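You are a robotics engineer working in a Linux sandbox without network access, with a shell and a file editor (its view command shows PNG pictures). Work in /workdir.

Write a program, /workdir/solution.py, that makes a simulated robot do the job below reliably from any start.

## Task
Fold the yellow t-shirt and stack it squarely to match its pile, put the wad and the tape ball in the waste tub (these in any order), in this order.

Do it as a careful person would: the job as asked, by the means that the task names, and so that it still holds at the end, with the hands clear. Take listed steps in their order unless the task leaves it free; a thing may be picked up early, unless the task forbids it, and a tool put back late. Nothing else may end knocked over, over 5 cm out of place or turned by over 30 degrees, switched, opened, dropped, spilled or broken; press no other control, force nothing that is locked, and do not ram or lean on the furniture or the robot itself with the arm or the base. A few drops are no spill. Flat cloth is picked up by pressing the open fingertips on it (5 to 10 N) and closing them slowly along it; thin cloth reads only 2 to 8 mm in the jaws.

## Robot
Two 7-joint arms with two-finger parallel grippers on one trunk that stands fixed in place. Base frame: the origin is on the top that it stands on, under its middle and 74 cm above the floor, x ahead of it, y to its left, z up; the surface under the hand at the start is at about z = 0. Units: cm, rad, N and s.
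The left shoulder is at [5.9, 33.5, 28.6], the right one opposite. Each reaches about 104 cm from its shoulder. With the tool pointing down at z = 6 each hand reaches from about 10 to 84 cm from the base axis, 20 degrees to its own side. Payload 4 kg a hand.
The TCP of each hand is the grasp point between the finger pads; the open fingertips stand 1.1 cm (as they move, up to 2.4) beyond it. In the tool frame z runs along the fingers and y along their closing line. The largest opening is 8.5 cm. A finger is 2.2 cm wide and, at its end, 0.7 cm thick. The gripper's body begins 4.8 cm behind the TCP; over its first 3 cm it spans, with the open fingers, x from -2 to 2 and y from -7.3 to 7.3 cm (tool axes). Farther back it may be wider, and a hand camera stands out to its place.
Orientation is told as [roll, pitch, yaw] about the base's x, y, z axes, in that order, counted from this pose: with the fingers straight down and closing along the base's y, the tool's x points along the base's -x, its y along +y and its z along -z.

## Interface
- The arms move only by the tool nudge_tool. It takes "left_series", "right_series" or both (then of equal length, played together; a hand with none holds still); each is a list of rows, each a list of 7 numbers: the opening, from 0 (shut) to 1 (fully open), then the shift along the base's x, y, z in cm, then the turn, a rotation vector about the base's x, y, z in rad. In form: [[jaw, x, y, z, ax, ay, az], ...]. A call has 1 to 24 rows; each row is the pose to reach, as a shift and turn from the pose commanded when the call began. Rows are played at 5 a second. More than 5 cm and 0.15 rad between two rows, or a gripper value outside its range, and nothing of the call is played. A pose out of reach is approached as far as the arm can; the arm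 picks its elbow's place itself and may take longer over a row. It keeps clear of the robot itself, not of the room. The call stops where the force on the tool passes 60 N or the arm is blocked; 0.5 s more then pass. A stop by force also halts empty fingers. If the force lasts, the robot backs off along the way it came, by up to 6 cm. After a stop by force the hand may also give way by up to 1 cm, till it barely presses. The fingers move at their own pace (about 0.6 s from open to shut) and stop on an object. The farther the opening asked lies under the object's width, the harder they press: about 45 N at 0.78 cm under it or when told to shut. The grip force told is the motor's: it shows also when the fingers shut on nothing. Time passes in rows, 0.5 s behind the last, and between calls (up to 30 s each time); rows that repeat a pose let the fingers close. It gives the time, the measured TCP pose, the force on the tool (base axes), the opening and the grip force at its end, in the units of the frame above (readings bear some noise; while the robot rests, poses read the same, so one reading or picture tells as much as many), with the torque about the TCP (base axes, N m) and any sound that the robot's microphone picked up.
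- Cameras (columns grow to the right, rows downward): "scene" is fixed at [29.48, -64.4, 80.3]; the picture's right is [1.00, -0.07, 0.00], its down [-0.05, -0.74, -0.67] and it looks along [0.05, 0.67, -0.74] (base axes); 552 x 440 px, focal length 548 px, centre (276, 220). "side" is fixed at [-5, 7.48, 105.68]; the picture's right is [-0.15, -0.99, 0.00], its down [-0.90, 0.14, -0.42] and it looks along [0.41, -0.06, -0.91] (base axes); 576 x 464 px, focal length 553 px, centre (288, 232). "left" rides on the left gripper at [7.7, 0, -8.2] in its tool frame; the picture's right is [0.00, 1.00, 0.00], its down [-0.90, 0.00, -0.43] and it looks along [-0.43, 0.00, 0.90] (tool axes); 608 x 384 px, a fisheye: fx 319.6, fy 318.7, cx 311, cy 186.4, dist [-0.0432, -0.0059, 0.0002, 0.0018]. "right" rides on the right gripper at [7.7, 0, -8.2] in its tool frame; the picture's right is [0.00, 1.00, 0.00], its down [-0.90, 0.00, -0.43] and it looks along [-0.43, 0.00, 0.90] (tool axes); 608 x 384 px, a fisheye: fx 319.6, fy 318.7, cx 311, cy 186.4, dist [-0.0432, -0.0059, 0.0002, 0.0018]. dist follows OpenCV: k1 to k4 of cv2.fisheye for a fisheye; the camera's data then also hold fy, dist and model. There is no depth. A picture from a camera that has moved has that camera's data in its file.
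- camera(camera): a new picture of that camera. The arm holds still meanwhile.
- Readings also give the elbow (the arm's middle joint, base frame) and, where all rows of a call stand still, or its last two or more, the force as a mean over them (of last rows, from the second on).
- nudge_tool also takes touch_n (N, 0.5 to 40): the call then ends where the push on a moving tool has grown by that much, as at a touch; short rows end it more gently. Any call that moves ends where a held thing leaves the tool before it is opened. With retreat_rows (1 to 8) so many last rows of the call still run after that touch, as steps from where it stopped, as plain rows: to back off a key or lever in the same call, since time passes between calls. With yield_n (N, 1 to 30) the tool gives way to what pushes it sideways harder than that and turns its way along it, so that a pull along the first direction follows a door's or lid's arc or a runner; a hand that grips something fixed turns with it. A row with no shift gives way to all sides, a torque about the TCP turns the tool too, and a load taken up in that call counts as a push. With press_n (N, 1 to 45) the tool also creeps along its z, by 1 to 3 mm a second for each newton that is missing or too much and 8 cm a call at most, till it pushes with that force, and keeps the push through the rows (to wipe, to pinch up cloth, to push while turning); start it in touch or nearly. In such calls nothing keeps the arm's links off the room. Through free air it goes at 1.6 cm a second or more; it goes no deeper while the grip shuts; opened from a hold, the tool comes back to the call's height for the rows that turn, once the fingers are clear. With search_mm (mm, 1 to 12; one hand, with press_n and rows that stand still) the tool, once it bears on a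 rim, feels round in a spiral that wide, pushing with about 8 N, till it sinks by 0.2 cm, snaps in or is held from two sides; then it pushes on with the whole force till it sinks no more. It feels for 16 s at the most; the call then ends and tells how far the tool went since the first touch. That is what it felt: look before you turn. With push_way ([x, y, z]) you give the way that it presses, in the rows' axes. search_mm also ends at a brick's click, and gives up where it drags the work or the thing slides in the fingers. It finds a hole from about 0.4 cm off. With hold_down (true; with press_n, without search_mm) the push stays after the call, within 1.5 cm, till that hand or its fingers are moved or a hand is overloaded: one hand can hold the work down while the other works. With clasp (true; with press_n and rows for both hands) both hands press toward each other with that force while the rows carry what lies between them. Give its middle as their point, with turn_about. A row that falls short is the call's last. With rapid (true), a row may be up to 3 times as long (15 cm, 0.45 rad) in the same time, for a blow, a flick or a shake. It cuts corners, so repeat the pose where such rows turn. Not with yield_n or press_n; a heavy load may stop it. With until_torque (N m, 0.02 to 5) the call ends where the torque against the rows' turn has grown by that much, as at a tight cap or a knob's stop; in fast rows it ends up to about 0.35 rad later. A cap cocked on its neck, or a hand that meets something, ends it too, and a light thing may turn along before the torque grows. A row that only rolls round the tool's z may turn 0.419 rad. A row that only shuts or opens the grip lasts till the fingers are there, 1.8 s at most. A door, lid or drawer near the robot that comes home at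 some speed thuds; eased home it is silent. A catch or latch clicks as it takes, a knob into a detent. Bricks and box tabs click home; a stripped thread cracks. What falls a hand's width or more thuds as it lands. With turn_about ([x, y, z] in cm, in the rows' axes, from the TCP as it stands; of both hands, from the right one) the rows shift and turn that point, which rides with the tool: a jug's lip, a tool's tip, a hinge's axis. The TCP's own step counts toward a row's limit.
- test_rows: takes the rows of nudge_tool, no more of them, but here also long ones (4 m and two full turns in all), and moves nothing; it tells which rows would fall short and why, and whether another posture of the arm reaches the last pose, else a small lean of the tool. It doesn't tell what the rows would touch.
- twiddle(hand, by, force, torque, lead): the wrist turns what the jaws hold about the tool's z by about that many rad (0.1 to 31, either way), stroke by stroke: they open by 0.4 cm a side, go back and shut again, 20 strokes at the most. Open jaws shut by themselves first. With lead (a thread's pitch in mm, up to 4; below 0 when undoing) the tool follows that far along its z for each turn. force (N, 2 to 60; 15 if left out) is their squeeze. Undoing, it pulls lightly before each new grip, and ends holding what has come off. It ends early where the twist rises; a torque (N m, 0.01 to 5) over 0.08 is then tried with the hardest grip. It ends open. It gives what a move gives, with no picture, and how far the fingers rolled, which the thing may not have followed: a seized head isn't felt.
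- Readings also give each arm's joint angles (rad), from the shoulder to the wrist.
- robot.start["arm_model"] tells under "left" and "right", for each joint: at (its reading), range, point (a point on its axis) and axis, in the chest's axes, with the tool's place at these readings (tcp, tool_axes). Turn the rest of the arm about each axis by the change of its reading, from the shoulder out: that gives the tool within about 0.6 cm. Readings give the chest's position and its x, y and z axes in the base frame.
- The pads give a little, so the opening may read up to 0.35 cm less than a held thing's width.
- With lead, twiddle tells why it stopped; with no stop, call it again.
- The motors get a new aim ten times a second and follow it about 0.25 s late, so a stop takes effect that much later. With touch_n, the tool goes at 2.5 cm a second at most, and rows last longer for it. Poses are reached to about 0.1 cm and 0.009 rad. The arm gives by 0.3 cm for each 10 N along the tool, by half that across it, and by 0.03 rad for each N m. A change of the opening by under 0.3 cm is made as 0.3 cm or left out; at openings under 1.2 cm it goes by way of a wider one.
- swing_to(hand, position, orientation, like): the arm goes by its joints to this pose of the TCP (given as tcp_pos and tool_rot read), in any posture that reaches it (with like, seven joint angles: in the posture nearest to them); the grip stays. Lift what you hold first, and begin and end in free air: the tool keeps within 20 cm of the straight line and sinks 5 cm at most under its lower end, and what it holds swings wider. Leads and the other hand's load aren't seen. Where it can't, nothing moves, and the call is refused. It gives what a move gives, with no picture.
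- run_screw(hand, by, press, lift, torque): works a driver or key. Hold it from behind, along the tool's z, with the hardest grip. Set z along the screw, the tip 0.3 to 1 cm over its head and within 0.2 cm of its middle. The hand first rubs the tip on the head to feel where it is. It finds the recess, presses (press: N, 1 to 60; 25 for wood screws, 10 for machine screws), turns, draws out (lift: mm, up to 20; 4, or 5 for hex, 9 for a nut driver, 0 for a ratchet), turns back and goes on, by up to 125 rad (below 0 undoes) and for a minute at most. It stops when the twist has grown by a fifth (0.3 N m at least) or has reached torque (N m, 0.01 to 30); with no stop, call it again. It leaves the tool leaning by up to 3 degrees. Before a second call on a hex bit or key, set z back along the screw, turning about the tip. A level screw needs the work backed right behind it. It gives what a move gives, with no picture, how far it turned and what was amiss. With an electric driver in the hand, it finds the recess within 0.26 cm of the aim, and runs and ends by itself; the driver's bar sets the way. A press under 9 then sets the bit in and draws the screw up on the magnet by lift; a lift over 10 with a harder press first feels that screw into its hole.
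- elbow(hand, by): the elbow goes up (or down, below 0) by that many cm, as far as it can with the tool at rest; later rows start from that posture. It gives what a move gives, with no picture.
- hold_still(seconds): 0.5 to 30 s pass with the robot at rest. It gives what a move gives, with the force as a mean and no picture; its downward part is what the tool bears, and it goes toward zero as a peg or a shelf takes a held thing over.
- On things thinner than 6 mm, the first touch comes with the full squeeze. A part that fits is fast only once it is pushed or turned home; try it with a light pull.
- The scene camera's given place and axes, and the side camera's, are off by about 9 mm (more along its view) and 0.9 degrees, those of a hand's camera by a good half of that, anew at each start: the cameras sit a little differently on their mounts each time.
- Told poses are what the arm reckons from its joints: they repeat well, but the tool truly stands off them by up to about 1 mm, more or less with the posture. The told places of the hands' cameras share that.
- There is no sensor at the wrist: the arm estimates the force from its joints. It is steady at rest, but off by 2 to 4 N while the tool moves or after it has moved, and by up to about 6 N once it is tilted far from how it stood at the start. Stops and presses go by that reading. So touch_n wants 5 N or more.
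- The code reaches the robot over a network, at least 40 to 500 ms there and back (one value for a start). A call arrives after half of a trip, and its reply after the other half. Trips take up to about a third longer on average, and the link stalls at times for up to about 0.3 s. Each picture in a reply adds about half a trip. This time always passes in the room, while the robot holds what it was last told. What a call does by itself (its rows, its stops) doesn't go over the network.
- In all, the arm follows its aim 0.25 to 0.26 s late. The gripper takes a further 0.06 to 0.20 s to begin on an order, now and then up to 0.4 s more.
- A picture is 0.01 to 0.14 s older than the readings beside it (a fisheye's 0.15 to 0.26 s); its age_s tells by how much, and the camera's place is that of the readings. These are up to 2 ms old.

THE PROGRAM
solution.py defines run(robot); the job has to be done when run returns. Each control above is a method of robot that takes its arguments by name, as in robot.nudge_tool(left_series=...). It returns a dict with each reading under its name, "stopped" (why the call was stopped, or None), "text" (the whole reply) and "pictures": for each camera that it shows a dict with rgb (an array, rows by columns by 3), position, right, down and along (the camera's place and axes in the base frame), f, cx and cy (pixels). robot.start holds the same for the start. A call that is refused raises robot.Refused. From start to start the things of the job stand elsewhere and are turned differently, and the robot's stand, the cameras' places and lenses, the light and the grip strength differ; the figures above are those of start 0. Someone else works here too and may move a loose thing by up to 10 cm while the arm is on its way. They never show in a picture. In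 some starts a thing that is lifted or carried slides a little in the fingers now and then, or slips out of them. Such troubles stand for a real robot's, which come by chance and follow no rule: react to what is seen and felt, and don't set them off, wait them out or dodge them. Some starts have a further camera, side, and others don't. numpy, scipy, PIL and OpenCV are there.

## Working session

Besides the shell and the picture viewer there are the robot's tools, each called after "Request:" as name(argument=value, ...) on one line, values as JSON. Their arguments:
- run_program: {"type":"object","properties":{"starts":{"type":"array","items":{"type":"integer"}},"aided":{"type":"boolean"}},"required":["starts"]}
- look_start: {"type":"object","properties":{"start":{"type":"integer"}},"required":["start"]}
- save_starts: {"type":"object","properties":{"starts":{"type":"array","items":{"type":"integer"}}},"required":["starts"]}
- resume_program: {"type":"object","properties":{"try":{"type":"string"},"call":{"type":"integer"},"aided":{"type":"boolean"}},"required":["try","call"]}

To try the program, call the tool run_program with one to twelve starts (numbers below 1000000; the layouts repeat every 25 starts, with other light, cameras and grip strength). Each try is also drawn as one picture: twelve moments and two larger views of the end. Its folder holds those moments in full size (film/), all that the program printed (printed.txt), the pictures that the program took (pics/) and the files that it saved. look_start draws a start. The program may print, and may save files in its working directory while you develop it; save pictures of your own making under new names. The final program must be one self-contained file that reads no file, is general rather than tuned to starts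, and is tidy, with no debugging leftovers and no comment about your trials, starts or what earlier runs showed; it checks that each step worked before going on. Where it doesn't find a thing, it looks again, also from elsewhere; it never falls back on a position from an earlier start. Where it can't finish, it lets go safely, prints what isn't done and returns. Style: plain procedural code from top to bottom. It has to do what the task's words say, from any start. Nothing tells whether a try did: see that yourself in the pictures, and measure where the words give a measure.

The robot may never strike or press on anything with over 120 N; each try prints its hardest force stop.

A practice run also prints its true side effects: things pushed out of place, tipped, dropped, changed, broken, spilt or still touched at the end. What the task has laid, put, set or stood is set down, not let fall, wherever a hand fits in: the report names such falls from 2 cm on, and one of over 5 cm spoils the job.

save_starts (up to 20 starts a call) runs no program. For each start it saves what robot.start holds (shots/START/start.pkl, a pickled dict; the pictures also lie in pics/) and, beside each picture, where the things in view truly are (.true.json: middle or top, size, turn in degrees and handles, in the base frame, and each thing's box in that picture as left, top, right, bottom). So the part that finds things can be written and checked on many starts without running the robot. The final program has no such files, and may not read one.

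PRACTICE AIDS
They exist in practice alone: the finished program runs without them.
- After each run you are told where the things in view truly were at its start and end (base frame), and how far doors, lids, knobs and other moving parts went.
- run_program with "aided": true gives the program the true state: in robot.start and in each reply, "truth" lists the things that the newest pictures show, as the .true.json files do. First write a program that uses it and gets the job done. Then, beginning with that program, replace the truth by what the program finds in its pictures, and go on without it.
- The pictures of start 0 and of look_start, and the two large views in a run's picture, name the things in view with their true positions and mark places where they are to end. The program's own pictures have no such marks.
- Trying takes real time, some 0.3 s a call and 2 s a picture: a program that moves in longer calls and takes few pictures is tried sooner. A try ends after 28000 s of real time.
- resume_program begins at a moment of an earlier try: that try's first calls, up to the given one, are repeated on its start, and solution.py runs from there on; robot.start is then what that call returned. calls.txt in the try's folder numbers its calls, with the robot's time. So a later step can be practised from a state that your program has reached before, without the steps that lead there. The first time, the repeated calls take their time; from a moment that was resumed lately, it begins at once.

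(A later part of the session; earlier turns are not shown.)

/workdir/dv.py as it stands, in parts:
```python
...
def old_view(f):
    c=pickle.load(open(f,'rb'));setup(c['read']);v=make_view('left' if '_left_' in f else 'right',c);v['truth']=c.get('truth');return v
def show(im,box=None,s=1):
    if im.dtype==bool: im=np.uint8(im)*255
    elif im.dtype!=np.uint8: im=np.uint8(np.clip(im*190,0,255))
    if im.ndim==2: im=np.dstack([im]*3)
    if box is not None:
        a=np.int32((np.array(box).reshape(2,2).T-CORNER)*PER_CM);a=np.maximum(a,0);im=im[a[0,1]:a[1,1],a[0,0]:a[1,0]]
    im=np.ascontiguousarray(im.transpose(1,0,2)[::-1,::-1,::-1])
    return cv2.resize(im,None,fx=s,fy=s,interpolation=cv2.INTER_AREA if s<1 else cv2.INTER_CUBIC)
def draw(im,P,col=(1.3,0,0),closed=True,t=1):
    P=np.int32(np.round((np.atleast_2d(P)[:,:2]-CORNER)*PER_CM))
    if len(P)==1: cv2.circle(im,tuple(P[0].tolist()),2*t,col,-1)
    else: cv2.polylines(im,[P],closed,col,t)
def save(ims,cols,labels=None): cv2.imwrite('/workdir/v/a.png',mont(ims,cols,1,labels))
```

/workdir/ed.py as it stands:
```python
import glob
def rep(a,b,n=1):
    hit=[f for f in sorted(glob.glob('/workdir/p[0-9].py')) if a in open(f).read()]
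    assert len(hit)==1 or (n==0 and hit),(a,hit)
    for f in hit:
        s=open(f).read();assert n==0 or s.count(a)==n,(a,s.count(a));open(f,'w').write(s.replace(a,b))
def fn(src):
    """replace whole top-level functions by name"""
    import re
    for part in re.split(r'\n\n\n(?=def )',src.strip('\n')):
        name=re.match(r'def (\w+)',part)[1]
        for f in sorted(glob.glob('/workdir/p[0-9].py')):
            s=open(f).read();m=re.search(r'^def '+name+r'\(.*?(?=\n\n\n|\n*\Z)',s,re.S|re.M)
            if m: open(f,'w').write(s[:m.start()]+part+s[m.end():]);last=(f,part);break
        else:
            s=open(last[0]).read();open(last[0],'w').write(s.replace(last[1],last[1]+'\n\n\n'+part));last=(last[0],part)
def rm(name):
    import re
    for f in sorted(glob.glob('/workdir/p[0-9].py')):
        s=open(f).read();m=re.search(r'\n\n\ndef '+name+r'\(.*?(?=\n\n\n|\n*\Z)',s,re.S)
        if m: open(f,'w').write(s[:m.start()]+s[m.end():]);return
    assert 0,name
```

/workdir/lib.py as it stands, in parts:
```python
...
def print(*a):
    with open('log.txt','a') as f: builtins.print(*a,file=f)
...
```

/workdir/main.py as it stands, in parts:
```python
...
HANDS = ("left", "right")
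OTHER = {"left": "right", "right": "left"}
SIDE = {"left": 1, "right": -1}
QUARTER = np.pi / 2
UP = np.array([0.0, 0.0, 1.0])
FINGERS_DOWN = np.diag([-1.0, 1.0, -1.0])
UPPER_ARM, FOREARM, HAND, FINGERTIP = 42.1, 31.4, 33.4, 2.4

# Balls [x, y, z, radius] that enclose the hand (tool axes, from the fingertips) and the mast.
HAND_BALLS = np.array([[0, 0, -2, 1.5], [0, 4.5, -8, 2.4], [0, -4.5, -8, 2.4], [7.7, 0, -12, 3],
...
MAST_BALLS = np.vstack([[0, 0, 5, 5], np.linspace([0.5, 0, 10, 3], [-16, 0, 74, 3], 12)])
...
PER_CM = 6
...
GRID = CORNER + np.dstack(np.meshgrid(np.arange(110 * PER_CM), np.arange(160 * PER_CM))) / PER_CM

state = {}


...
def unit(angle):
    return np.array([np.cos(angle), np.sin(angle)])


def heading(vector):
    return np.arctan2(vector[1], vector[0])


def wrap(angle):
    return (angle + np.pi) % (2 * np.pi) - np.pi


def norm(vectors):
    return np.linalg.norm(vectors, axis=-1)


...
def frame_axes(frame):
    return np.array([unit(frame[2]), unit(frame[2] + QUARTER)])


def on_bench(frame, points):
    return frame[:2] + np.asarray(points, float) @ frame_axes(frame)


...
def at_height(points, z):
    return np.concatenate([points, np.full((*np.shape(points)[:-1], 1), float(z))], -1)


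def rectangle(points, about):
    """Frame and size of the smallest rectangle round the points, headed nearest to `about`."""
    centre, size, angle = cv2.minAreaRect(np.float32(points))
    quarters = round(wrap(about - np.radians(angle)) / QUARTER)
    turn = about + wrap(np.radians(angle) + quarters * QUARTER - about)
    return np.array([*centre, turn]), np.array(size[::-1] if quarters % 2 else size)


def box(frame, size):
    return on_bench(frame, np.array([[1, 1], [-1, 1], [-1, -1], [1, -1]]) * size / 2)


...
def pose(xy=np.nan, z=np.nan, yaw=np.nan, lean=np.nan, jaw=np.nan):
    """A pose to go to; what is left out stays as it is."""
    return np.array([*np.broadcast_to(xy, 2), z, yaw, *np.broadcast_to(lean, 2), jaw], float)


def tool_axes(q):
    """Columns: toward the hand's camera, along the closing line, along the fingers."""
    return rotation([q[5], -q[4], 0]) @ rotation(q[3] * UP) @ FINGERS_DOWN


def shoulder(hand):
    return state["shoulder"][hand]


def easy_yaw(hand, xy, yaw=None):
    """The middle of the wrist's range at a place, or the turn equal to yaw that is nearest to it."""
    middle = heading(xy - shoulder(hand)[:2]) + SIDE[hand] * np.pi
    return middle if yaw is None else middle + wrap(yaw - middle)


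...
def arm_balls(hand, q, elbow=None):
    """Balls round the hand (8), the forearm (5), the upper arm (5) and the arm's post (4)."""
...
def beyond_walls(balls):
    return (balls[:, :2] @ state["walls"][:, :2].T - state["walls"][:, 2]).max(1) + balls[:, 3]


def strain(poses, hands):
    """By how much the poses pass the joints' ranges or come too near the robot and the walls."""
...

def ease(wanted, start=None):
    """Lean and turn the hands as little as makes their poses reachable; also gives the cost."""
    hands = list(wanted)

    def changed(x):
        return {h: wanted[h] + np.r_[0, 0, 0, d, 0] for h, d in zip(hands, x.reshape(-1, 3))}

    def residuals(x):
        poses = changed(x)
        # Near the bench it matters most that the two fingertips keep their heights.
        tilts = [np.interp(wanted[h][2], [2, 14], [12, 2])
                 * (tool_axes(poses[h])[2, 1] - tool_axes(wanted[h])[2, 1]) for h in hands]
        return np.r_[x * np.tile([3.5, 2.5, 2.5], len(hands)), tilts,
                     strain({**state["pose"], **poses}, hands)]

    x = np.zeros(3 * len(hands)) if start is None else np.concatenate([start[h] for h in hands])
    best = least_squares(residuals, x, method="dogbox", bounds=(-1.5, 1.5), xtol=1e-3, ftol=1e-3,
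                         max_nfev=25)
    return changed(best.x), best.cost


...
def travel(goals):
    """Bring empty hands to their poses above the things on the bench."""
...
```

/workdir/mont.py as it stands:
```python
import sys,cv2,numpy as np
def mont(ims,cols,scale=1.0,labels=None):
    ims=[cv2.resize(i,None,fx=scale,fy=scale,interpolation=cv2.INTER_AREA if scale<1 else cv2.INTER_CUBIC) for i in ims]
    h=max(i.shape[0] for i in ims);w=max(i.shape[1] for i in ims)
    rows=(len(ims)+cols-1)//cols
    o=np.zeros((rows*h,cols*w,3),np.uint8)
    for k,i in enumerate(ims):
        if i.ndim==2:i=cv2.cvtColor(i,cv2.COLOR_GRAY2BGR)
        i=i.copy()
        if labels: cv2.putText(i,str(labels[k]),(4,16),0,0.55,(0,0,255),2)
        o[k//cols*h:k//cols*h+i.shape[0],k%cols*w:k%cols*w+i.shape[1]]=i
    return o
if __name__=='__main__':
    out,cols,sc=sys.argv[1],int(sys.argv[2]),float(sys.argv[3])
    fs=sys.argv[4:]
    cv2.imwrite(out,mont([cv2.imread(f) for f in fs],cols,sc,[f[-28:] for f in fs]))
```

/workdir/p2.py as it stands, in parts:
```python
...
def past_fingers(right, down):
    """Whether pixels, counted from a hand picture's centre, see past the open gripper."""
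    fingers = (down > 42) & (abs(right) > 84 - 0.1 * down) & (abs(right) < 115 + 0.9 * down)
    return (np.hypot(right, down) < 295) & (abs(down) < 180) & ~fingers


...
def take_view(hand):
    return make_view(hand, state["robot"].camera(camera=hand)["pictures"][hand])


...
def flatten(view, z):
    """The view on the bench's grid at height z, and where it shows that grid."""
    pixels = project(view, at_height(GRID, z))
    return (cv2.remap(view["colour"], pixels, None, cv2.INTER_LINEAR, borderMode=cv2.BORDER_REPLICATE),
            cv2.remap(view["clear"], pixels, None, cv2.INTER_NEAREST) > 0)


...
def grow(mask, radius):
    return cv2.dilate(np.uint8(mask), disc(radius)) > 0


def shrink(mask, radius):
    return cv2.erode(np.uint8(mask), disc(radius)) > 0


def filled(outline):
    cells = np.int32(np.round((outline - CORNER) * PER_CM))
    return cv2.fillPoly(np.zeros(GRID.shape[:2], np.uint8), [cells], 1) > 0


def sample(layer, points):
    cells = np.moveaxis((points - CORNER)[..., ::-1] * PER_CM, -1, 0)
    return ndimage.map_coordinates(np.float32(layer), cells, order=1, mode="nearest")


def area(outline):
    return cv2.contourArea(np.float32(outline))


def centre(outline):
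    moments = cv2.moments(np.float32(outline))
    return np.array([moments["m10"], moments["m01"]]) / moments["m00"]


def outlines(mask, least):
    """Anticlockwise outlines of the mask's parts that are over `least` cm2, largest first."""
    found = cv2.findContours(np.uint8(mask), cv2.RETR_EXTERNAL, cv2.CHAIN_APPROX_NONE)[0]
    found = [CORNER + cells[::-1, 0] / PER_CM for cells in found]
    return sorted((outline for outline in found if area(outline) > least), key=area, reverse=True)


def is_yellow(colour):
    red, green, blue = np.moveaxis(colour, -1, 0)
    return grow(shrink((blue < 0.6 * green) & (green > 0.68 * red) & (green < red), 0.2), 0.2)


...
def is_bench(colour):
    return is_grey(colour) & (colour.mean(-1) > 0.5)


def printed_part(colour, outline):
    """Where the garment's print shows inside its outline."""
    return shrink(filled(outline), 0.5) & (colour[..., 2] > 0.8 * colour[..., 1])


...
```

View /workdir/v/a.png

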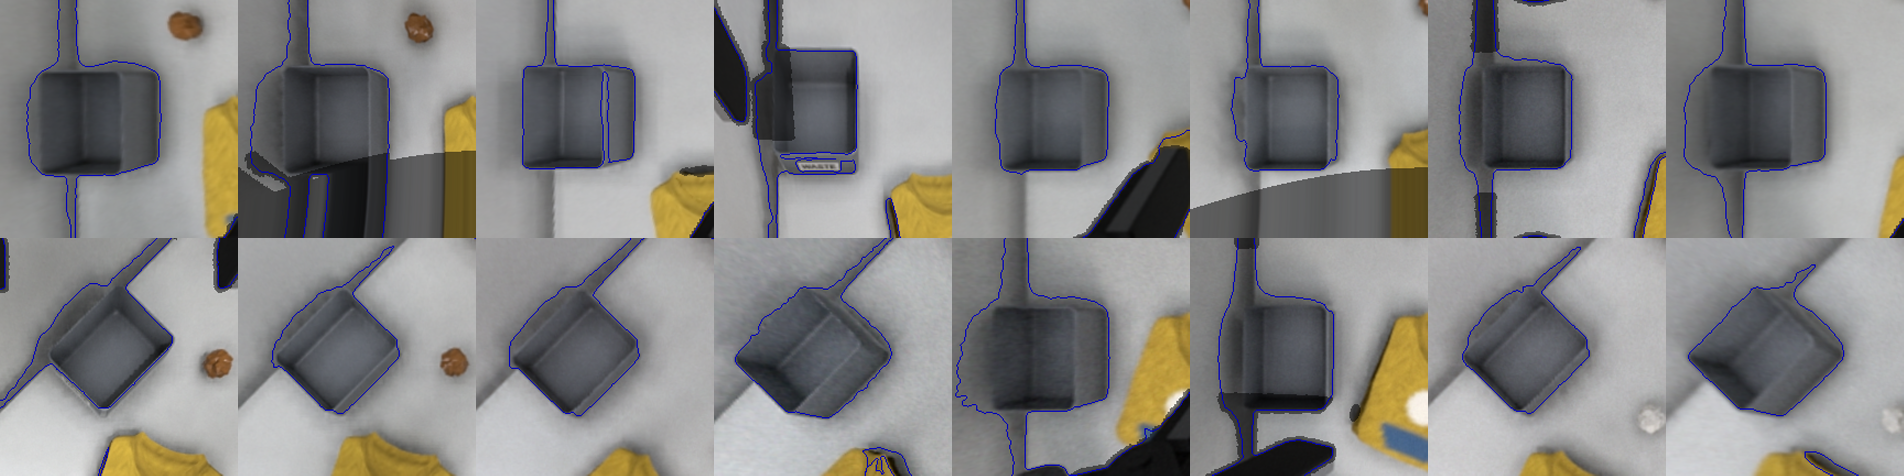

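```bash
cd /workdir && python - <<'E'
from ed import *
rep('''state = {}
''','''# The things of the job.
SHIRT_LENGTH, SHIRT_WIDTH, CUFF_SPAN = 43.5, 31.5, 46.0
TUB_SIZE, TUB_HEIGHT = np.array([15.0, 12.0]), 6.0
PILE_HEIGHT = 4.2
LITTER = ("wad", "tape ball")
LITTER_RADIUS = 2.2

state = {}
''')
rep('''def ease(wanted, start=None):''','''def ease(wanted, start=None, others=None):''')
rep('''strain({**state["pose"], **poses}, hands)''','''strain({**(others or state["pose"]), **poses}, hands)''')
E
cat > p3.py <<'E'

def blur(layer, width):
    return cv2.GaussianBlur(np.float32(layer), (0, 0), width * PER_CM)


def merged(views, heights, measure):
    """Per cell, the views' median of a measure's least value over the heights; nan where unseen."""
    layers = []
    for view in views:
        flats = [flatten(view, z) for z in heights]
        layers.append(np.min([np.where(seen, measure(colour), np.nan) for colour, seen in flats], 0))
    return np.ma.median(np.ma.masked_invalid(layers), 0).filled(np.nan)


# ---------------------------------------------------------------------------- looking

def out_of_the_way(hand, place):
    """A resting pose in which the arm leaves a place free."""
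    choices = []
    for azimuth in np.radians(np.arange(-60, 91, 10)):
        xy = shoulder(hand)[:2] + 42 * unit(azimuth)
        q = pose(xy, 20, easy_yaw(hand, xy) + SIDE[hand] * 0.7, 0, state["pose"][hand][6])
        distance = norm(np.linspace(shoulder(hand)[:2], xy, 5)[2:] - place).min()
        blocked = max(beyond_walls(arm_balls(hand, q)).max() + 1.5, 0)
        choices.append((5 * blocked - min(distance, 38) + 0.05 * norm(xy - place), q))
    return min(choices, key=lambda choice: choice[0])[1]


def hidden_share(q, points):
    """The share of the points that the camera of a hand in this pose would not show."""
    x, y, z = ((at_height(points, 1) - q[:3]) @ tool_axes(q) - CAMERA).T
    down, along = -0.9 * x - 0.43 * z, -0.43 * x + 0.9 * z
    scale = 315 * np.arctan2(np.hypot(y, down), along) / np.hypot(y, down)
    return 1 - past_fingers(y * scale, down * scale).mean()


def look_at(points, height, attempt=0):
    """A view of the points from above; every further attempt looks from somewhere else."""
    middle = (points.min(0) + points.max(0)) / 2
    over = middle + 4 * min(attempt, 2) * unit(2.4 * attempt)
    choices = []
    for hand in HANDS:
        rest = {OTHER[hand]: out_of_the_way(OTHER[hand], middle)}
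        for turn, back in itertools.product((0, -0.7, 0.7, -1.5, 1.5), (0, 0.22)):
            yaw = easy_yaw(hand, over) + turn
            q = pose(over + back * height * unit(yaw), height, yaw, -(0.2 + back) * unit(yaw), 8.5)
            q[:3] -= tool_axes(q) @ CAMERA
            eased, cost = ease({hand: q}, others=rest)
            slant = norm((q[:3] + tool_axes(eased[hand]) @ CAMERA)[:2] - over) / height
            cost += 20 * hidden_share(eased[hand], points) + 8 * slant ** 2 + 0.2 * abs(turn)
            choices.append((cost, hand, {hand: q, **rest}))
    _, hand, goals = min(choices, key=lambda choice: choice[0])
    travel(goals)
    return take_view(hand)


def ring(middle, radius):
    return middle + radius * unit(np.linspace(0, 2 * np.pi, 16, endpoint=False)).T


def fit_tub(views):
    """The frame of the dark grey box of the tub's size, or None."""
    dark = merged(views, (0, TUB_HEIGHT), lambda colour: 1 - colour.max(2))
    tinted = merged(views, (3,), lambda colour: blur(np.ptp(colour, 2) / (colour.max(2) + 0.05), 0.5))
    cores = outlines(shrink(grow((dark > 0.38) & (tinted < 0.2), 0.7), 4.5), 5)
    dark = blur(np.nan_to_num(dark, nan=0.5), 0.15)
    inside, outside = (np.concatenate(np.linspace(corners, np.roll(corners, 1, 0), 14)[2:-2])
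                       for corners in (box(np.zeros(3), TUB_SIZE + more) for more in (-1, 1)))
    fits = []
    for core in cores:
        frame = np.r_[centre(core), 0]
        for reach, turn in ((4, QUARTER), (1, 0.12)):
            shifts = np.dstack(np.meshgrid(*[np.linspace(-reach, reach, 15)] * 2)).reshape(-1, 1, 2)
            tried = []
            for turned in frame + np.linspace(-turn, turn, 25)[:, None] * UP:
                steps = (sample(dark, on_bench(turned, inside) + shifts)
                         - sample(dark, on_bench(turned, outside) + shifts))
                contrast = np.minimum(steps, 0.2).mean(1)
                tried.append((contrast.max(), turned + np.r_[shifts[contrast.argmax(), 0], 0]))
            contrast, frame = max(tried, key=lambda fit: fit[0])
        fits.append((contrast, frame))
    return max([(0.09, None)] + fits, key=lambda fit: fit[0])[1]


def fit_pile(view):
    """The frame (headed for the collar) and size of the square yellow stack with a print, or None."""
    colour, seen = flatten(view, PILE_HEIGHT - 1)
    footprint = is_yellow(colour) & grow(is_yellow(flatten(view, 1)[0]), 0.2)
    for outline in outlines(shrink(grow(footprint, 0.6), 0.6), 300):
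        printed = GRID[printed_part(colour, outline)]
        if len(printed) > 20 * PER_CM ** 2 and sample(shrink(seen, 0.5), outline).min() > 0.5:
            frame, size = rectangle(outline, heading(centre(outline) - printed.mean(0)))
            if area(outline) > 0.85 * size.prod() and size.max() < 27:
                return frame, size
    return None


def fit_litter(name, views, allowed):
    """The place of the brown ball or of the white crumpled wad within the allowed cells, or None."""
    def brown(colour):
        red, green, blue = np.moveaxis(colour, -1, 0)
        mask = (blue < 0.55 * red) & (green < 0.7 * red) & (red > 0.2)
        return blur(mask, 1.2) - 1.5 * blur(mask, 4)

    def crumpled(colour):
        plain = ~grow(shrink(~is_bench(colour), 0.5), 1.7)
        grey = blur(colour.mean(2), 0.15)
        creases = np.minimum(abs(grey - blur(grey, 0.5)) / 0.03, 1) * plain
        return blur(creases, 1.2) - 1.5 * blur(creases, 4)

    score = np.nan_to_num(merged(views, (1.8,), crumpled if name == "wad" else brown)) * allowed
    if score.max() < 0.2:
        return None
    peak = GRID[np.unravel_index(score.argmax(), score.shape)]
    return GRID[(norm(GRID - peak) < 4) & (score > 0.4 * score.max())].mean(0)


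def bare_bench(views):
    """The cells that show as bench, joined to the part in front of the robot."""
    bare = shrink(merged(views, (0,), is_bench) >= 0.5, 3)
    parts = ndimage.label(bare)[0]
    nearby = parts[bare & (norm(GRID - [35, 0]) < 25)]
    return grow(parts == np.bincount(nearby, minlength=2).argmax(), 3)


def set_walls(tub, heap, bench):
    """Limits for the arms: the far side of the tub, and a little past the bench's bare part."""
    forward, left = frame_axes(tub)
    ahead = GRID[bench & (GRID @ left < tub[:2] @ left) & (GRID @ left > heap @ left)] @ forward
    state["walls"] = np.array([[*left, tub[:2] @ left + TUB_SIZE[1] / 2 + 2.5],
                               [*forward, np.percentile(ahead, 97) + 13],
                               [*-left, max(49, 36 - heap @ left)]])


def inside_walls(margin):
    return (GRID @ state["walls"][:, :2].T < state["walls"][:, 2] - margin).all(2)


def map_room(views, heap):
    """How far each cell is from the nearest thing that the shirt has to keep clear of."""
    free = (merged(views, (0,), is_bench) >= 0.5) | (norm(GRID - heap) < 11)
    free |= grow(merged(views, (0,), is_yellow) > 0, 1.5) & (norm(GRID - heap) < 20)
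    free = shrink(grow(free, 0.7), 0.7) & inside_walls(np.array([0, 10, 0]))
    free &= ~filled(box(*state["pile"]))
    for foot in (shoulder("left"), shoulder("right"), MAST_BALLS[0]):
        distance = norm(GRID - foot[:2])
        free = (free | (distance < 9)) & (distance > 5.5)
    for name in LITTER:
        place = fit_litter(name, views, inside_walls(np.array([2, 12, 2])) & ~filled(box(*state["pile"])))
        state[name] = place
        if place is not None:
            free &= norm(GRID - place) > LITTER_RADIUS
    inward, outward = (ndimage.distance_transform_edt(mask) for mask in (free, ~free))
    state["room"] = (inward - outward) / PER_CM

E
python - <<'E'
from ed import *
rep("UPPER_ARM, FOREARM, HAND, FINGERTIP = 42.1, 31.4, 33.4, 2.4\n","UPPER_ARM, FOREARM, HAND, FINGERTIP = 42.1, 31.4, 33.4, 2.4\nCAMERA = np.array([7.7, 0.0, -10.6])\n")
E
cat > t7.py <<'E'
from dv import *
ims=[]
for n in (0,1,4,8,12,13,16,18):
    V,state['mount']=pickle.load(open(f'runs/010_start{n}/V.pk','rb'));t0=time.time()
    old_view(glob.glob(f'runs/010_start{n}/s001*')[0])
    T={t['name']:t for v in V for t in v['truth'] if 'centre' in t and not(t['name'].startswith('folded') and t['centre'][2]<2)}
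    err=lambda n,f:None if f is None else (f[:2]-T[n]['centre'][:2]).round(1)
    tub=fit_tub(V);heap=np.array(T['yellow t-shirt']['centre'][:2])
    P=[p for p in map(fit_pile,V) if p];tp=T['folded yellow t-shirt']
    state['pile']=(np.r_[tp['centre'][:2],np.radians(tp['yaw']+90)],np.array([22.9,18.9]))
    set_walls(tub,heap,bare_bench(V));map_room(V,heap)
    print(n,round(time.time()-t0),'tub',err('waste tub',tub),np.degrees(tub[2]).round(1),state['walls'][:,2],[err(k,state[k]) for k in LITTER],[(err('folded yellow t-shirt',f),round(np.degrees(wrap(f[2]-state['pile'][0][2]))),s.round(1)) for f,s in P])
    pickle.dump({k:state[k] for k in('room','walls','pile')}|{'heap':heap,'T':T},open(f'runs/010_start{n}/room.pk','wb'))
    col=np.dstack([np.nan_to_num(merged(V,(0,),lambda c:c[...,i])) for i in range(3)]).astype(np.float32)
    col[state['room']>0]*=[.7,1,.7];draw(col,box(tub,TUB_SIZE),t=2);ims.append(show(col,None,.5))
save(ims,4)
E
python t7.py | sed 's/array//g'
```

```text
0 12 tub [-0.4  0.1] -1.1 [ 51.93 100.63  63.07] [([ 23.3, -54.1]), ([0.1, 0.1])] []
1 10 tub [ 0.5 -0.2] 0.0 [80.98 78.5  49.  ] [([-0.3, -1. ]), ([-0.1, -0.4])] [(([-0.3,  0.2]), 0, ([22.2, 18.3]))]
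4 9 tub [-0.3 -1. ] -1.7 [71.29 77.59 49.  ] [([-0.4,  0. ]), ([-0.4, -0.3])] [(([-0.6, -0.3]), -1, ([21.9, 18.6]))]
8 10 tub [0.1 0.8] 0.0 [46.99 78.17 70.3 ] [([-0.1, -0.4]), ([ 0. , -0.1])] []
12 10 tub [-0.5 -0.6] -46.1 [75.73 52.61 49.  ] [([ 0.1, -0.4]), ([-0. , -0.3])] []
13 9 tub [0.2 0. ] -47.3 [76.84 51.76 49.  ] [([-0.2,  0.1]), ([-0.1, -0.1])] []
16 10 tub [-0.   0.7] -4.6 [49.4  73.36 67.44] [([-42.6, -67.9]), ([0.3, 0. ])] []
18 9 tub [-0.5 -0.1] -47.9 [76.4  51.46 49.  ] [([-50.3,  15.7]), ([-0.1,  0. ])] []
```

View /workdir/v/a.png

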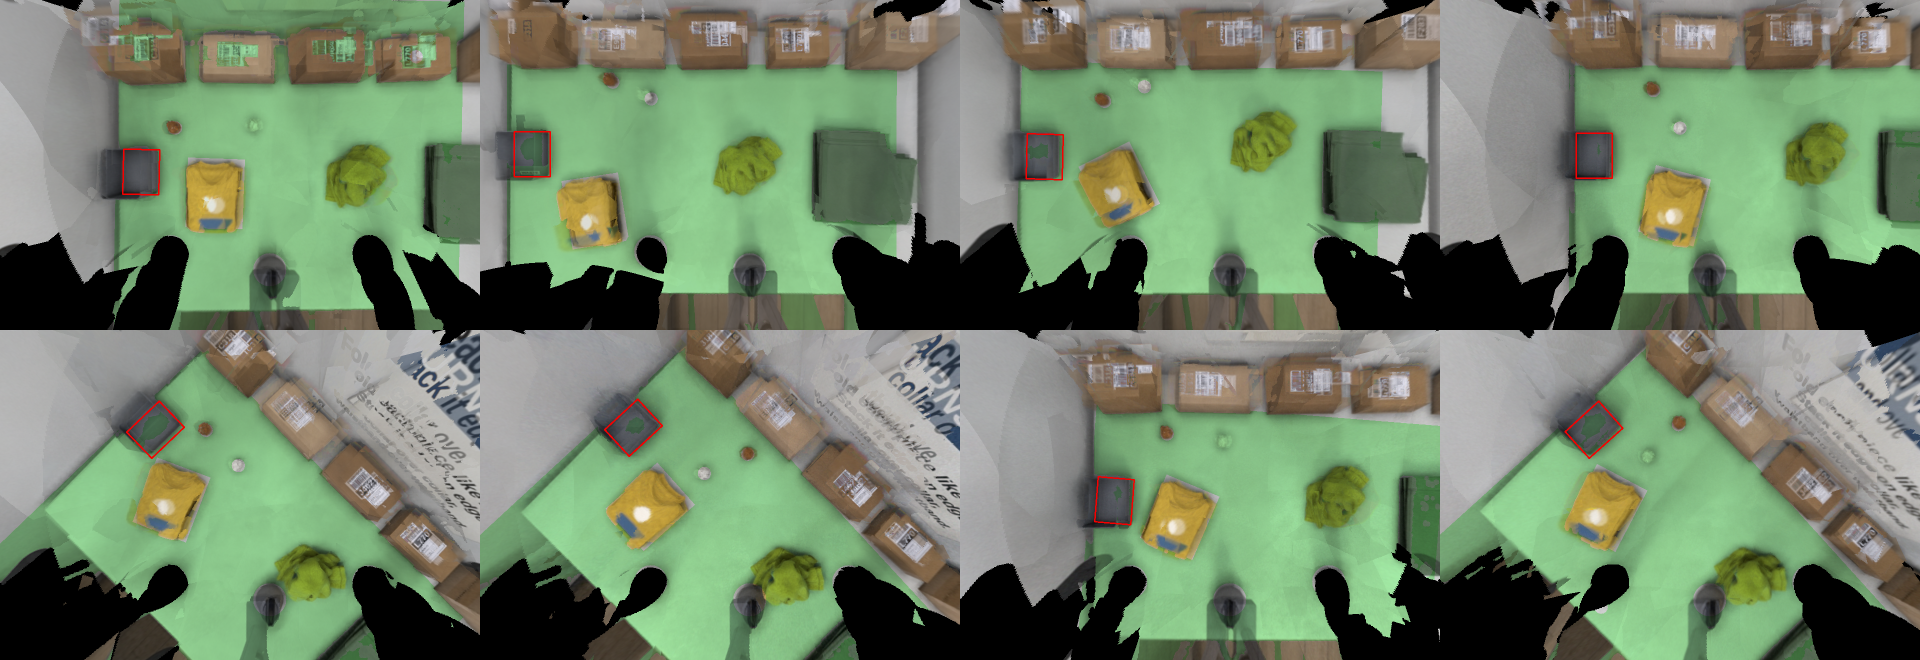

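```bash
cd /workdir && ls && cat p1.py
```

```text
__pycache__
cal.py
dv.py
ed.py
exp_fold.py
exp_stack.py
ikfit.py
lg.sh
lib.py
main.py
mont.py
ov.py
ov2.py
p1.py
p2.py
p3.py
pics
runs
shots
solution.py
start0
t1.py
t2.py
t3.py
t4.py
t5.py
t6.py
t7.py
tr.py
v
"""Fold the yellow t-shirt, stack it on its pile, then put the wad and the tape ball in the tub.

The shirt is lifted by its cuffs, laid out, lifted again by its hem and laid face down. Its
sides are folded in and its hem is folded up. The packet is then turned over onto the pile and
drawn square. Everything is found in the pictures of the hand cameras. Lengths are in cm.

A hand's pose is [x, y, z, yaw, lean_x, lean_y, jaw]: the place of its fingertips, its turn about
the vertical, the angle by which the fingers point away from straight down, and their opening.
A frame is [x, y, heading]; a point of the shirt is (from the collar down, to the left).
"""
import itertools

import cv2
import numpy as np
from scipy import ndimage
from scipy.optimize import least_squares
from scipy.spatial.distance import cdist
from scipy.spatial.transform import Rotation

HANDS = ("left", "right")
OTHER = {"left": "right", "right": "left"}
SIDE = {"left": 1, "right": -1}
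QUARTER = np.pi / 2
UP = np.array([0.0, 0.0, 1.0])
FINGERS_DOWN = np.diag([-1.0, 1.0, -1.0])
UPPER_ARM, FOREARM, HAND, FINGERTIP = 42.1, 31.4, 33.4, 2.4
CAMERA = np.array([7.7, 0.0, -10.6])

# Balls [x, y, z, radius] that enclose the hand (tool axes, from the fingertips) and the mast.
HAND_BALLS = np.array([[0, 0, -2, 1.5], [0, 4.5, -8, 2.4], [0, -4.5, -8, 2.4], [7.7, 0, -12, 3],
                       [-4.5, 0, -15, 2.5], [0, 0, -14, 4.5], [0, 0, -20, 4.8], [0, 0, -27, 4.8]])
MAST_BALLS = np.vstack([[0, 0, 5, 5], np.linspace([0.5, 0, 10, 3], [-16, 0, 74, 3], 12)])

# Pictures are flattened onto this grid of the bench top.
PER_CM = 6
CORNER = np.array([-20.0, -70.0])
GRID = CORNER + np.dstack(np.meshgrid(np.arange(110 * PER_CM), np.arange(160 * PER_CM))) / PER_CM

# The things of the job.
SHIRT_LENGTH, SHIRT_WIDTH, CUFF_SPAN = 43.5, 31.5, 46.0
TUB_SIZE, TUB_HEIGHT = np.array([15.0, 12.0]), 6.0
PILE_HEIGHT = 4.2
LITTER = ("wad", "tape ball")
LITTER_RADIUS = 2.2

state = {}


# ---------------------------------------------------------------------------- geometry

def unit(angle):
    return np.array([np.cos(angle), np.sin(angle)])


def heading(vector):
    return np.arctan2(vector[1], vector[0])


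def wrap(angle):
    return (angle + np.pi) % (2 * np.pi) - np.pi


def norm(vectors):
    return np.linalg.norm(vectors, axis=-1)


def rotation(vector):
    return cv2.Rodrigues(np.array(vector, float))[0]


def rotation_vector(matrix):
    return Rotation.from_matrix(matrix).as_rotvec()


def frame_axes(frame):
    return np.array([unit(frame[2]), unit(frame[2] + QUARTER)])


def on_bench(frame, points):
    return frame[:2] + np.asarray(points, float) @ frame_axes(frame)


def in_frame(frame, points):
    return (np.asarray(points) - frame[:2]) @ frame_axes(frame).T


def at_height(points, z):
    return np.concatenate([points, np.full((*np.shape(points)[:-1], 1), float(z))], -1)


def rectangle(points, about):
    """Frame and size of the smallest rectangle round the points, headed nearest to `about`."""
    centre, size, angle = cv2.minAreaRect(np.float32(points))
    quarters = round(wrap(about - np.radians(angle)) / QUARTER)
    turn = about + wrap(np.radians(angle) + quarters * QUARTER - about)
    return np.array([*centre, turn]), np.array(size[::-1] if quarters % 2 else size)


def box(frame, size):
    return on_bench(frame, np.array([[1, 1], [-1, 1], [-1, -1], [1, -1]]) * size / 2)


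def require(condition, trouble):
    if not condition:
        raise RuntimeError(trouble)


# ---------------------------------------------------------------------------- arm model

def pose(xy=np.nan, z=np.nan, yaw=np.nan, lean=np.nan, jaw=np.nan):
    """A pose to go to; what is left out stays as it is."""
    return np.array([*np.broadcast_to(xy, 2), z, yaw, *np.broadcast_to(lean, 2), jaw], float)


def tool_axes(q):
    """Columns: toward the hand's camera, along the closing line, along the fingers."""
    return rotation([q[5], -q[4], 0]) @ rotation(q[3] * UP) @ FINGERS_DOWN


def shoulder(hand):
    return state["shoulder"][hand]


def easy_yaw(hand, xy, yaw=None):
    """The middle of the wrist's range at a place, or the turn equal to yaw that is nearest to it."""
    middle = heading(xy - shoulder(hand)[:2]) + SIDE[hand] * np.pi
    return middle if yaw is None else middle + wrap(yaw - middle)


def elbow_and_wrist(hand, q, axes):
    """Where they are in a pose, with the elbow up."""
    wrist = q[:3] - HAND * axes[:, 2]
    span = norm(wrist - shoulder(hand))
    out = (wrist - shoulder(hand)) / span
    above = (UP - out[2] * out) / max(norm(out[:2]), 1e-6)
    cosine = min((span ** 2 + UPPER_ARM ** 2 - FOREARM ** 2) / (2 * span * UPPER_ARM), 1)
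    return shoulder(hand) + UPPER_ARM * (cosine * out + np.sqrt(1 - cosine ** 2) * above), wrist


def upright_joints(hand, q):
    """The joint angles that give a pose with the elbow up."""
    axes = tool_axes(q)
    elbow, wrist = elbow_and_wrist(hand, q, axes)
    azimuth = heading(wrist - shoulder(hand))
    upper, fore = (np.arctan2(link[:2] @ unit(azimuth), link[2])
                   for link in (elbow - shoulder(hand), wrist - elbow))
    forearm = Rotation.from_euler("ZY", [azimuth, fore]).as_matrix()
    twist, bend, roll = Rotation.from_matrix(forearm.T @ axes).as_euler("ZYZ")
    side = SIDE[hand]
    return np.array([-side * azimuth, upper, 0, wrap(fore - upper), side * twist, bend,
                     wrap(np.pi + side * roll)])


def chain(hand, joints):
    """Points and directions of the joints' axes, the TCP and the tool's axes at given angles."""
    model = state["robot"].start["arm_model"][hand]
    turn, shift, points, directions = np.eye(3), state["chest"], [], []
    for point, axis, change in zip(model["point"], model["axis"], joints - np.array(model["at"])):
        points.append(shift + turn @ point)
        directions.append(turn @ axis)
        turn = turn @ rotation(change * np.array(axis))
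        shift = points[-1] - turn @ point
    return (np.array(points), np.array(directions), shift + turn @ model["tcp"],
            turn @ np.transpose(model["tool_axes"]))


def follow(hand, joints, q):
    """The joint angles that the arm comes to by its least motion to a nearby pose."""
    axes = tool_axes(q)
    for share in (0.5, 1, 1):
        points, directions, tcp, now = chain(hand, joints)
        jacobian = np.hstack([np.cross(directions, tcp - points) / 100, directions]).T
        error = np.r_[(q[:3] - FINGERTIP * axes[:, 2] - tcp) / 100, rotation_vector(axes @ now.T)]
        joints = joints + share * np.linalg.pinv(jacobian, 0.005) @ error
    return joints


def arm_balls(hand, q, elbow=None):
    """Balls round the hand (8), the forearm (5), the upper arm (5) and the arm's post (4)."""
    axes = tool_axes(q)
    upright, wrist = elbow_and_wrist(hand, q, axes)
    joints = np.array([wrist, upright if elbow is None else elbow, shoulder(hand),
                       shoulder(hand) * [1, 1, 0]])
    stations = np.r_[0:2:0.2, 2, 2.3, 2.6, 2.9]
    links = np.maximum(1 - abs(stations[:, None] - np.arange(4)), 0) @ joints
    return np.vstack([np.c_[q[:3] + HAND_BALLS[:, :3] @ axes.T, HAND_BALLS[:, 3]],
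                      at_height(links, 5.2)])


def overlap(balls, others):
    """How deep each ball comes into the nearest of the others."""
    return (balls[:, 3:] + others[:, 3] - cdist(balls[:, :3], others[:, :3])).max(1)


def beyond_walls(balls):
    return (balls[:, :2] @ state["walls"][:, :2].T - state["walls"][:, 2]).max(1) + balls[:, 3]


def strain(poses, hands):
    """By how much the poses pass the joints' ranges or come too near the robot and the walls."""
    balls = {hand: arm_balls(hand, poses[hand]) for hand in HANDS}
    excess = []
    for hand in hands:
        q, own = poses[hand], balls[hand]
        wrist, elbow = own[8, :3], own[13, :3]
        span = norm(wrist - shoulder(hand))
        forearm = (wrist - elbow) @ tool_axes(q)
        bend = np.arctan2(norm(forearm[:2]), forearm[2])
        rough = q[3] - easy_yaw(hand, wrist[:2])
        roll = rough + wrap(heading(forearm) - rough)
        excess += [[26 - span, span - 71, 30 * (bend - 1.93), 20 * (0.3 - bend),
                    15 * (abs(roll) - 2.98)],
                   overlap(own[:17], np.vstack([balls[OTHER[hand]], MAST_BALLS])) + 2.5,
                   overlap(own[:8], own[15:]) + 2, beyond_walls(own) + 1.5]
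    return np.maximum(np.concatenate(excess), 0)


def ease(wanted, start=None, others=None):
    """Lean and turn the hands as little as makes their poses reachable; also gives the cost."""
    hands = list(wanted)

    def changed(x):
        return {h: wanted[h] + np.r_[0, 0, 0, d, 0] for h, d in zip(hands, x.reshape(-1, 3))}

    def residuals(x):
        poses = changed(x)
        # Near the bench it matters most that the two fingertips keep their heights.
        tilts = [np.interp(wanted[h][2], [2, 14], [12, 2])
                 * (tool_axes(poses[h])[2, 1] - tool_axes(wanted[h])[2, 1]) for h in hands]
        return np.r_[x * np.tile([3.5, 2.5, 2.5], len(hands)), tilts,
                     strain({**(others or state["pose"]), **poses}, hands)]

    x = np.zeros(3 * len(hands)) if start is None else np.concatenate([start[h] for h in hands])
    best = least_squares(residuals, x, method="dogbox", bounds=(-1.5, 1.5), xtol=1e-3, ftol=1e-3,
                         max_nfev=25)
    return changed(best.x), best.cost


# ---------------------------------------------------------------------------- moving

def read(hand, name):
    return np.array(state["reading"][f"{hand}_{name}"], float)


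def measured_pose(hand, jaw):
    turn = Rotation.from_euler("xyz", read(hand, "tool_rot")).as_matrix()
    fingers = -turn[:, 2]
    lean = unit(heading(fingers)) * np.arccos(min(-fingers[2], 1))
    yaw = heading((rotation([-lean[1], lean[0], 0]) @ turn)[:, 0])
    tips = read(hand, "tcp_pos") + FINGERTIP * fingers
    joints = read(hand, "joint angles")
    rough = (easy_yaw(hand, (tips - HAND * fingers)[:2])
             - SIDE[hand] * (joints[6] + joints[4] * np.cos(joints[5])))
    return np.r_[tips, rough + wrap(yaw - rough), lean, jaw]


def raise_elbow(hand):
    """Undo the elbow's sideways drift, with the tool staying where it is."""
    joints = upright_joints(hand, state["pose"][hand])
    if abs(joints - read(hand, "joint angles"))[:5].max() < 0.45 or abs(joints[6]) > 2.9:
        return
    robot = state["robot"]
    try:
        state["reading"] = robot.swing_to(
            hand=hand, position=read(hand, "tcp_pos").tolist(),
            orientation=read(hand, "tool_rot").tolist(), like=joints.tolist())
    except robot.Refused:
        state["reading"] = robot.elbow(hand=hand, by=30)


def rows_clear_of_walls(hand, poses):
    """How many of the poses can be played before the elbow would drift into a wall."""
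    joints = read(hand, "joint angles")
    depth = beyond_walls(at_height(read(hand, "elbow")[None], 7.5))[0]
    for count, q in enumerate(poses):
        joints = follow(hand, joints, q)
        if beyond_walls(at_height(chain(hand, joints)[0][3:4], 7.5))[0] > max(depth + 0.3, 0):
            return count
    return len(poses)


def row(start, q):
    before, after = tool_axes(start), tool_axes(q)
    shift = q[:3] - start[:3] - FINGERTIP * (after - before)[:, 2]
    return np.r_[np.clip(q[6] / 8.5, 0, 1), shift, rotation_vector(after @ before.T)]


def play(steps, **options):
    """Send the poses in as few calls as may be; tells whether the last one was reached."""
    hands = list(steps[0])
    while steps:
        start = dict(state["pose"])
        batch = list(itertools.takewhile(
            lambda step: all(norm((step[h] - start[h])[3:6]) < 2.5 for h in hands), steps[:24]))
        for hand in hands:
            if rows_clear_of_walls(hand, [step[hand] for step in batch]) < len(batch):
                raise_elbow(hand)
                batch = batch[:rows_clear_of_walls(hand, [step[hand] for step in batch])]
        require(batch, "an elbow has no room by the wall")
        series = {f"{h}_series": [row(start[h], step[h]).tolist() for step in batch] for h in hands}
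        state["reading"] = state["robot"].nudge_tool(**series, **options)
        state["pose"].update(batch[-1])
        reached = {hand: measured_pose(hand, batch[-1][hand][6]) for hand in hands}
        if state["reading"]["stopped"] or "out of reach" in state["reading"]["text"]:
            state["pose"].update(reached)
            state["wanted"].update(reached)
            return False
        steps = steps[len(batch):]
    return True


def move(ways, step=4.5, turn=0.13, **options):
    """Take the hands together through their lists of poses, by at most `step` cm a row."""
    hands = list(ways)
    wanted = {hand: state["wanted"][hand] for hand in hands}
    steps = [{hand: state["pose"][hand] for hand in hands}]
    eased_by = {h: np.clip(steps[0][h] - wanted[h], -1.4, 1.4)[3:6] for h in hands}
    for goals in zip(*ways.values()):
        goal = {h: np.where(np.isnan(q), wanted[h], q) for h, q in zip(hands, goals)}
        change = {h: goal[h] - wanted[h] for h in hands}
        knots = max(max(norm(d[:3]) / step, norm(d[3:6]) / turn) for d in change.values()) / 1.9
        for share in np.linspace(0, 1, int(knots) + 2)[1:]:
            knot = {h: wanted[h] + share * change[h] for h in hands}
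            eased, last = ease(knot, eased_by)[0], steps[-1]
            eased_by = {h: (eased[h] - knot[h])[3:6] for h in hands}
            jumps = [row(last[h], eased[h]) for h in hands]
            rows = max(max(norm(jump[1:4]) / step, norm(jump[4:]) / turn) for jump in jumps)
            steps += [{h: last[h] + part * (eased[h] - last[h]) for h in hands}
                      for part in np.linspace(0, 1, int(rows) + 2)[1:]]
        wanted = goal
    state["wanted"].update(wanted)
    return play(steps[1:], **options)


def travel(goals):
    """Bring empty hands to their poses above the things on the bench."""
    for _ in range(3):
        ways = {hand: [pose(z=max(state["pose"][hand][2], 15)), goal] for hand, goal in goals.items()}
        arrived = move(ways, step=8, turn=0.3, rapid=True)
        for hand in goals:
            raise_elbow(hand)
        if arrived:
            return
    require(False, "a hand cannot get to its place")
```

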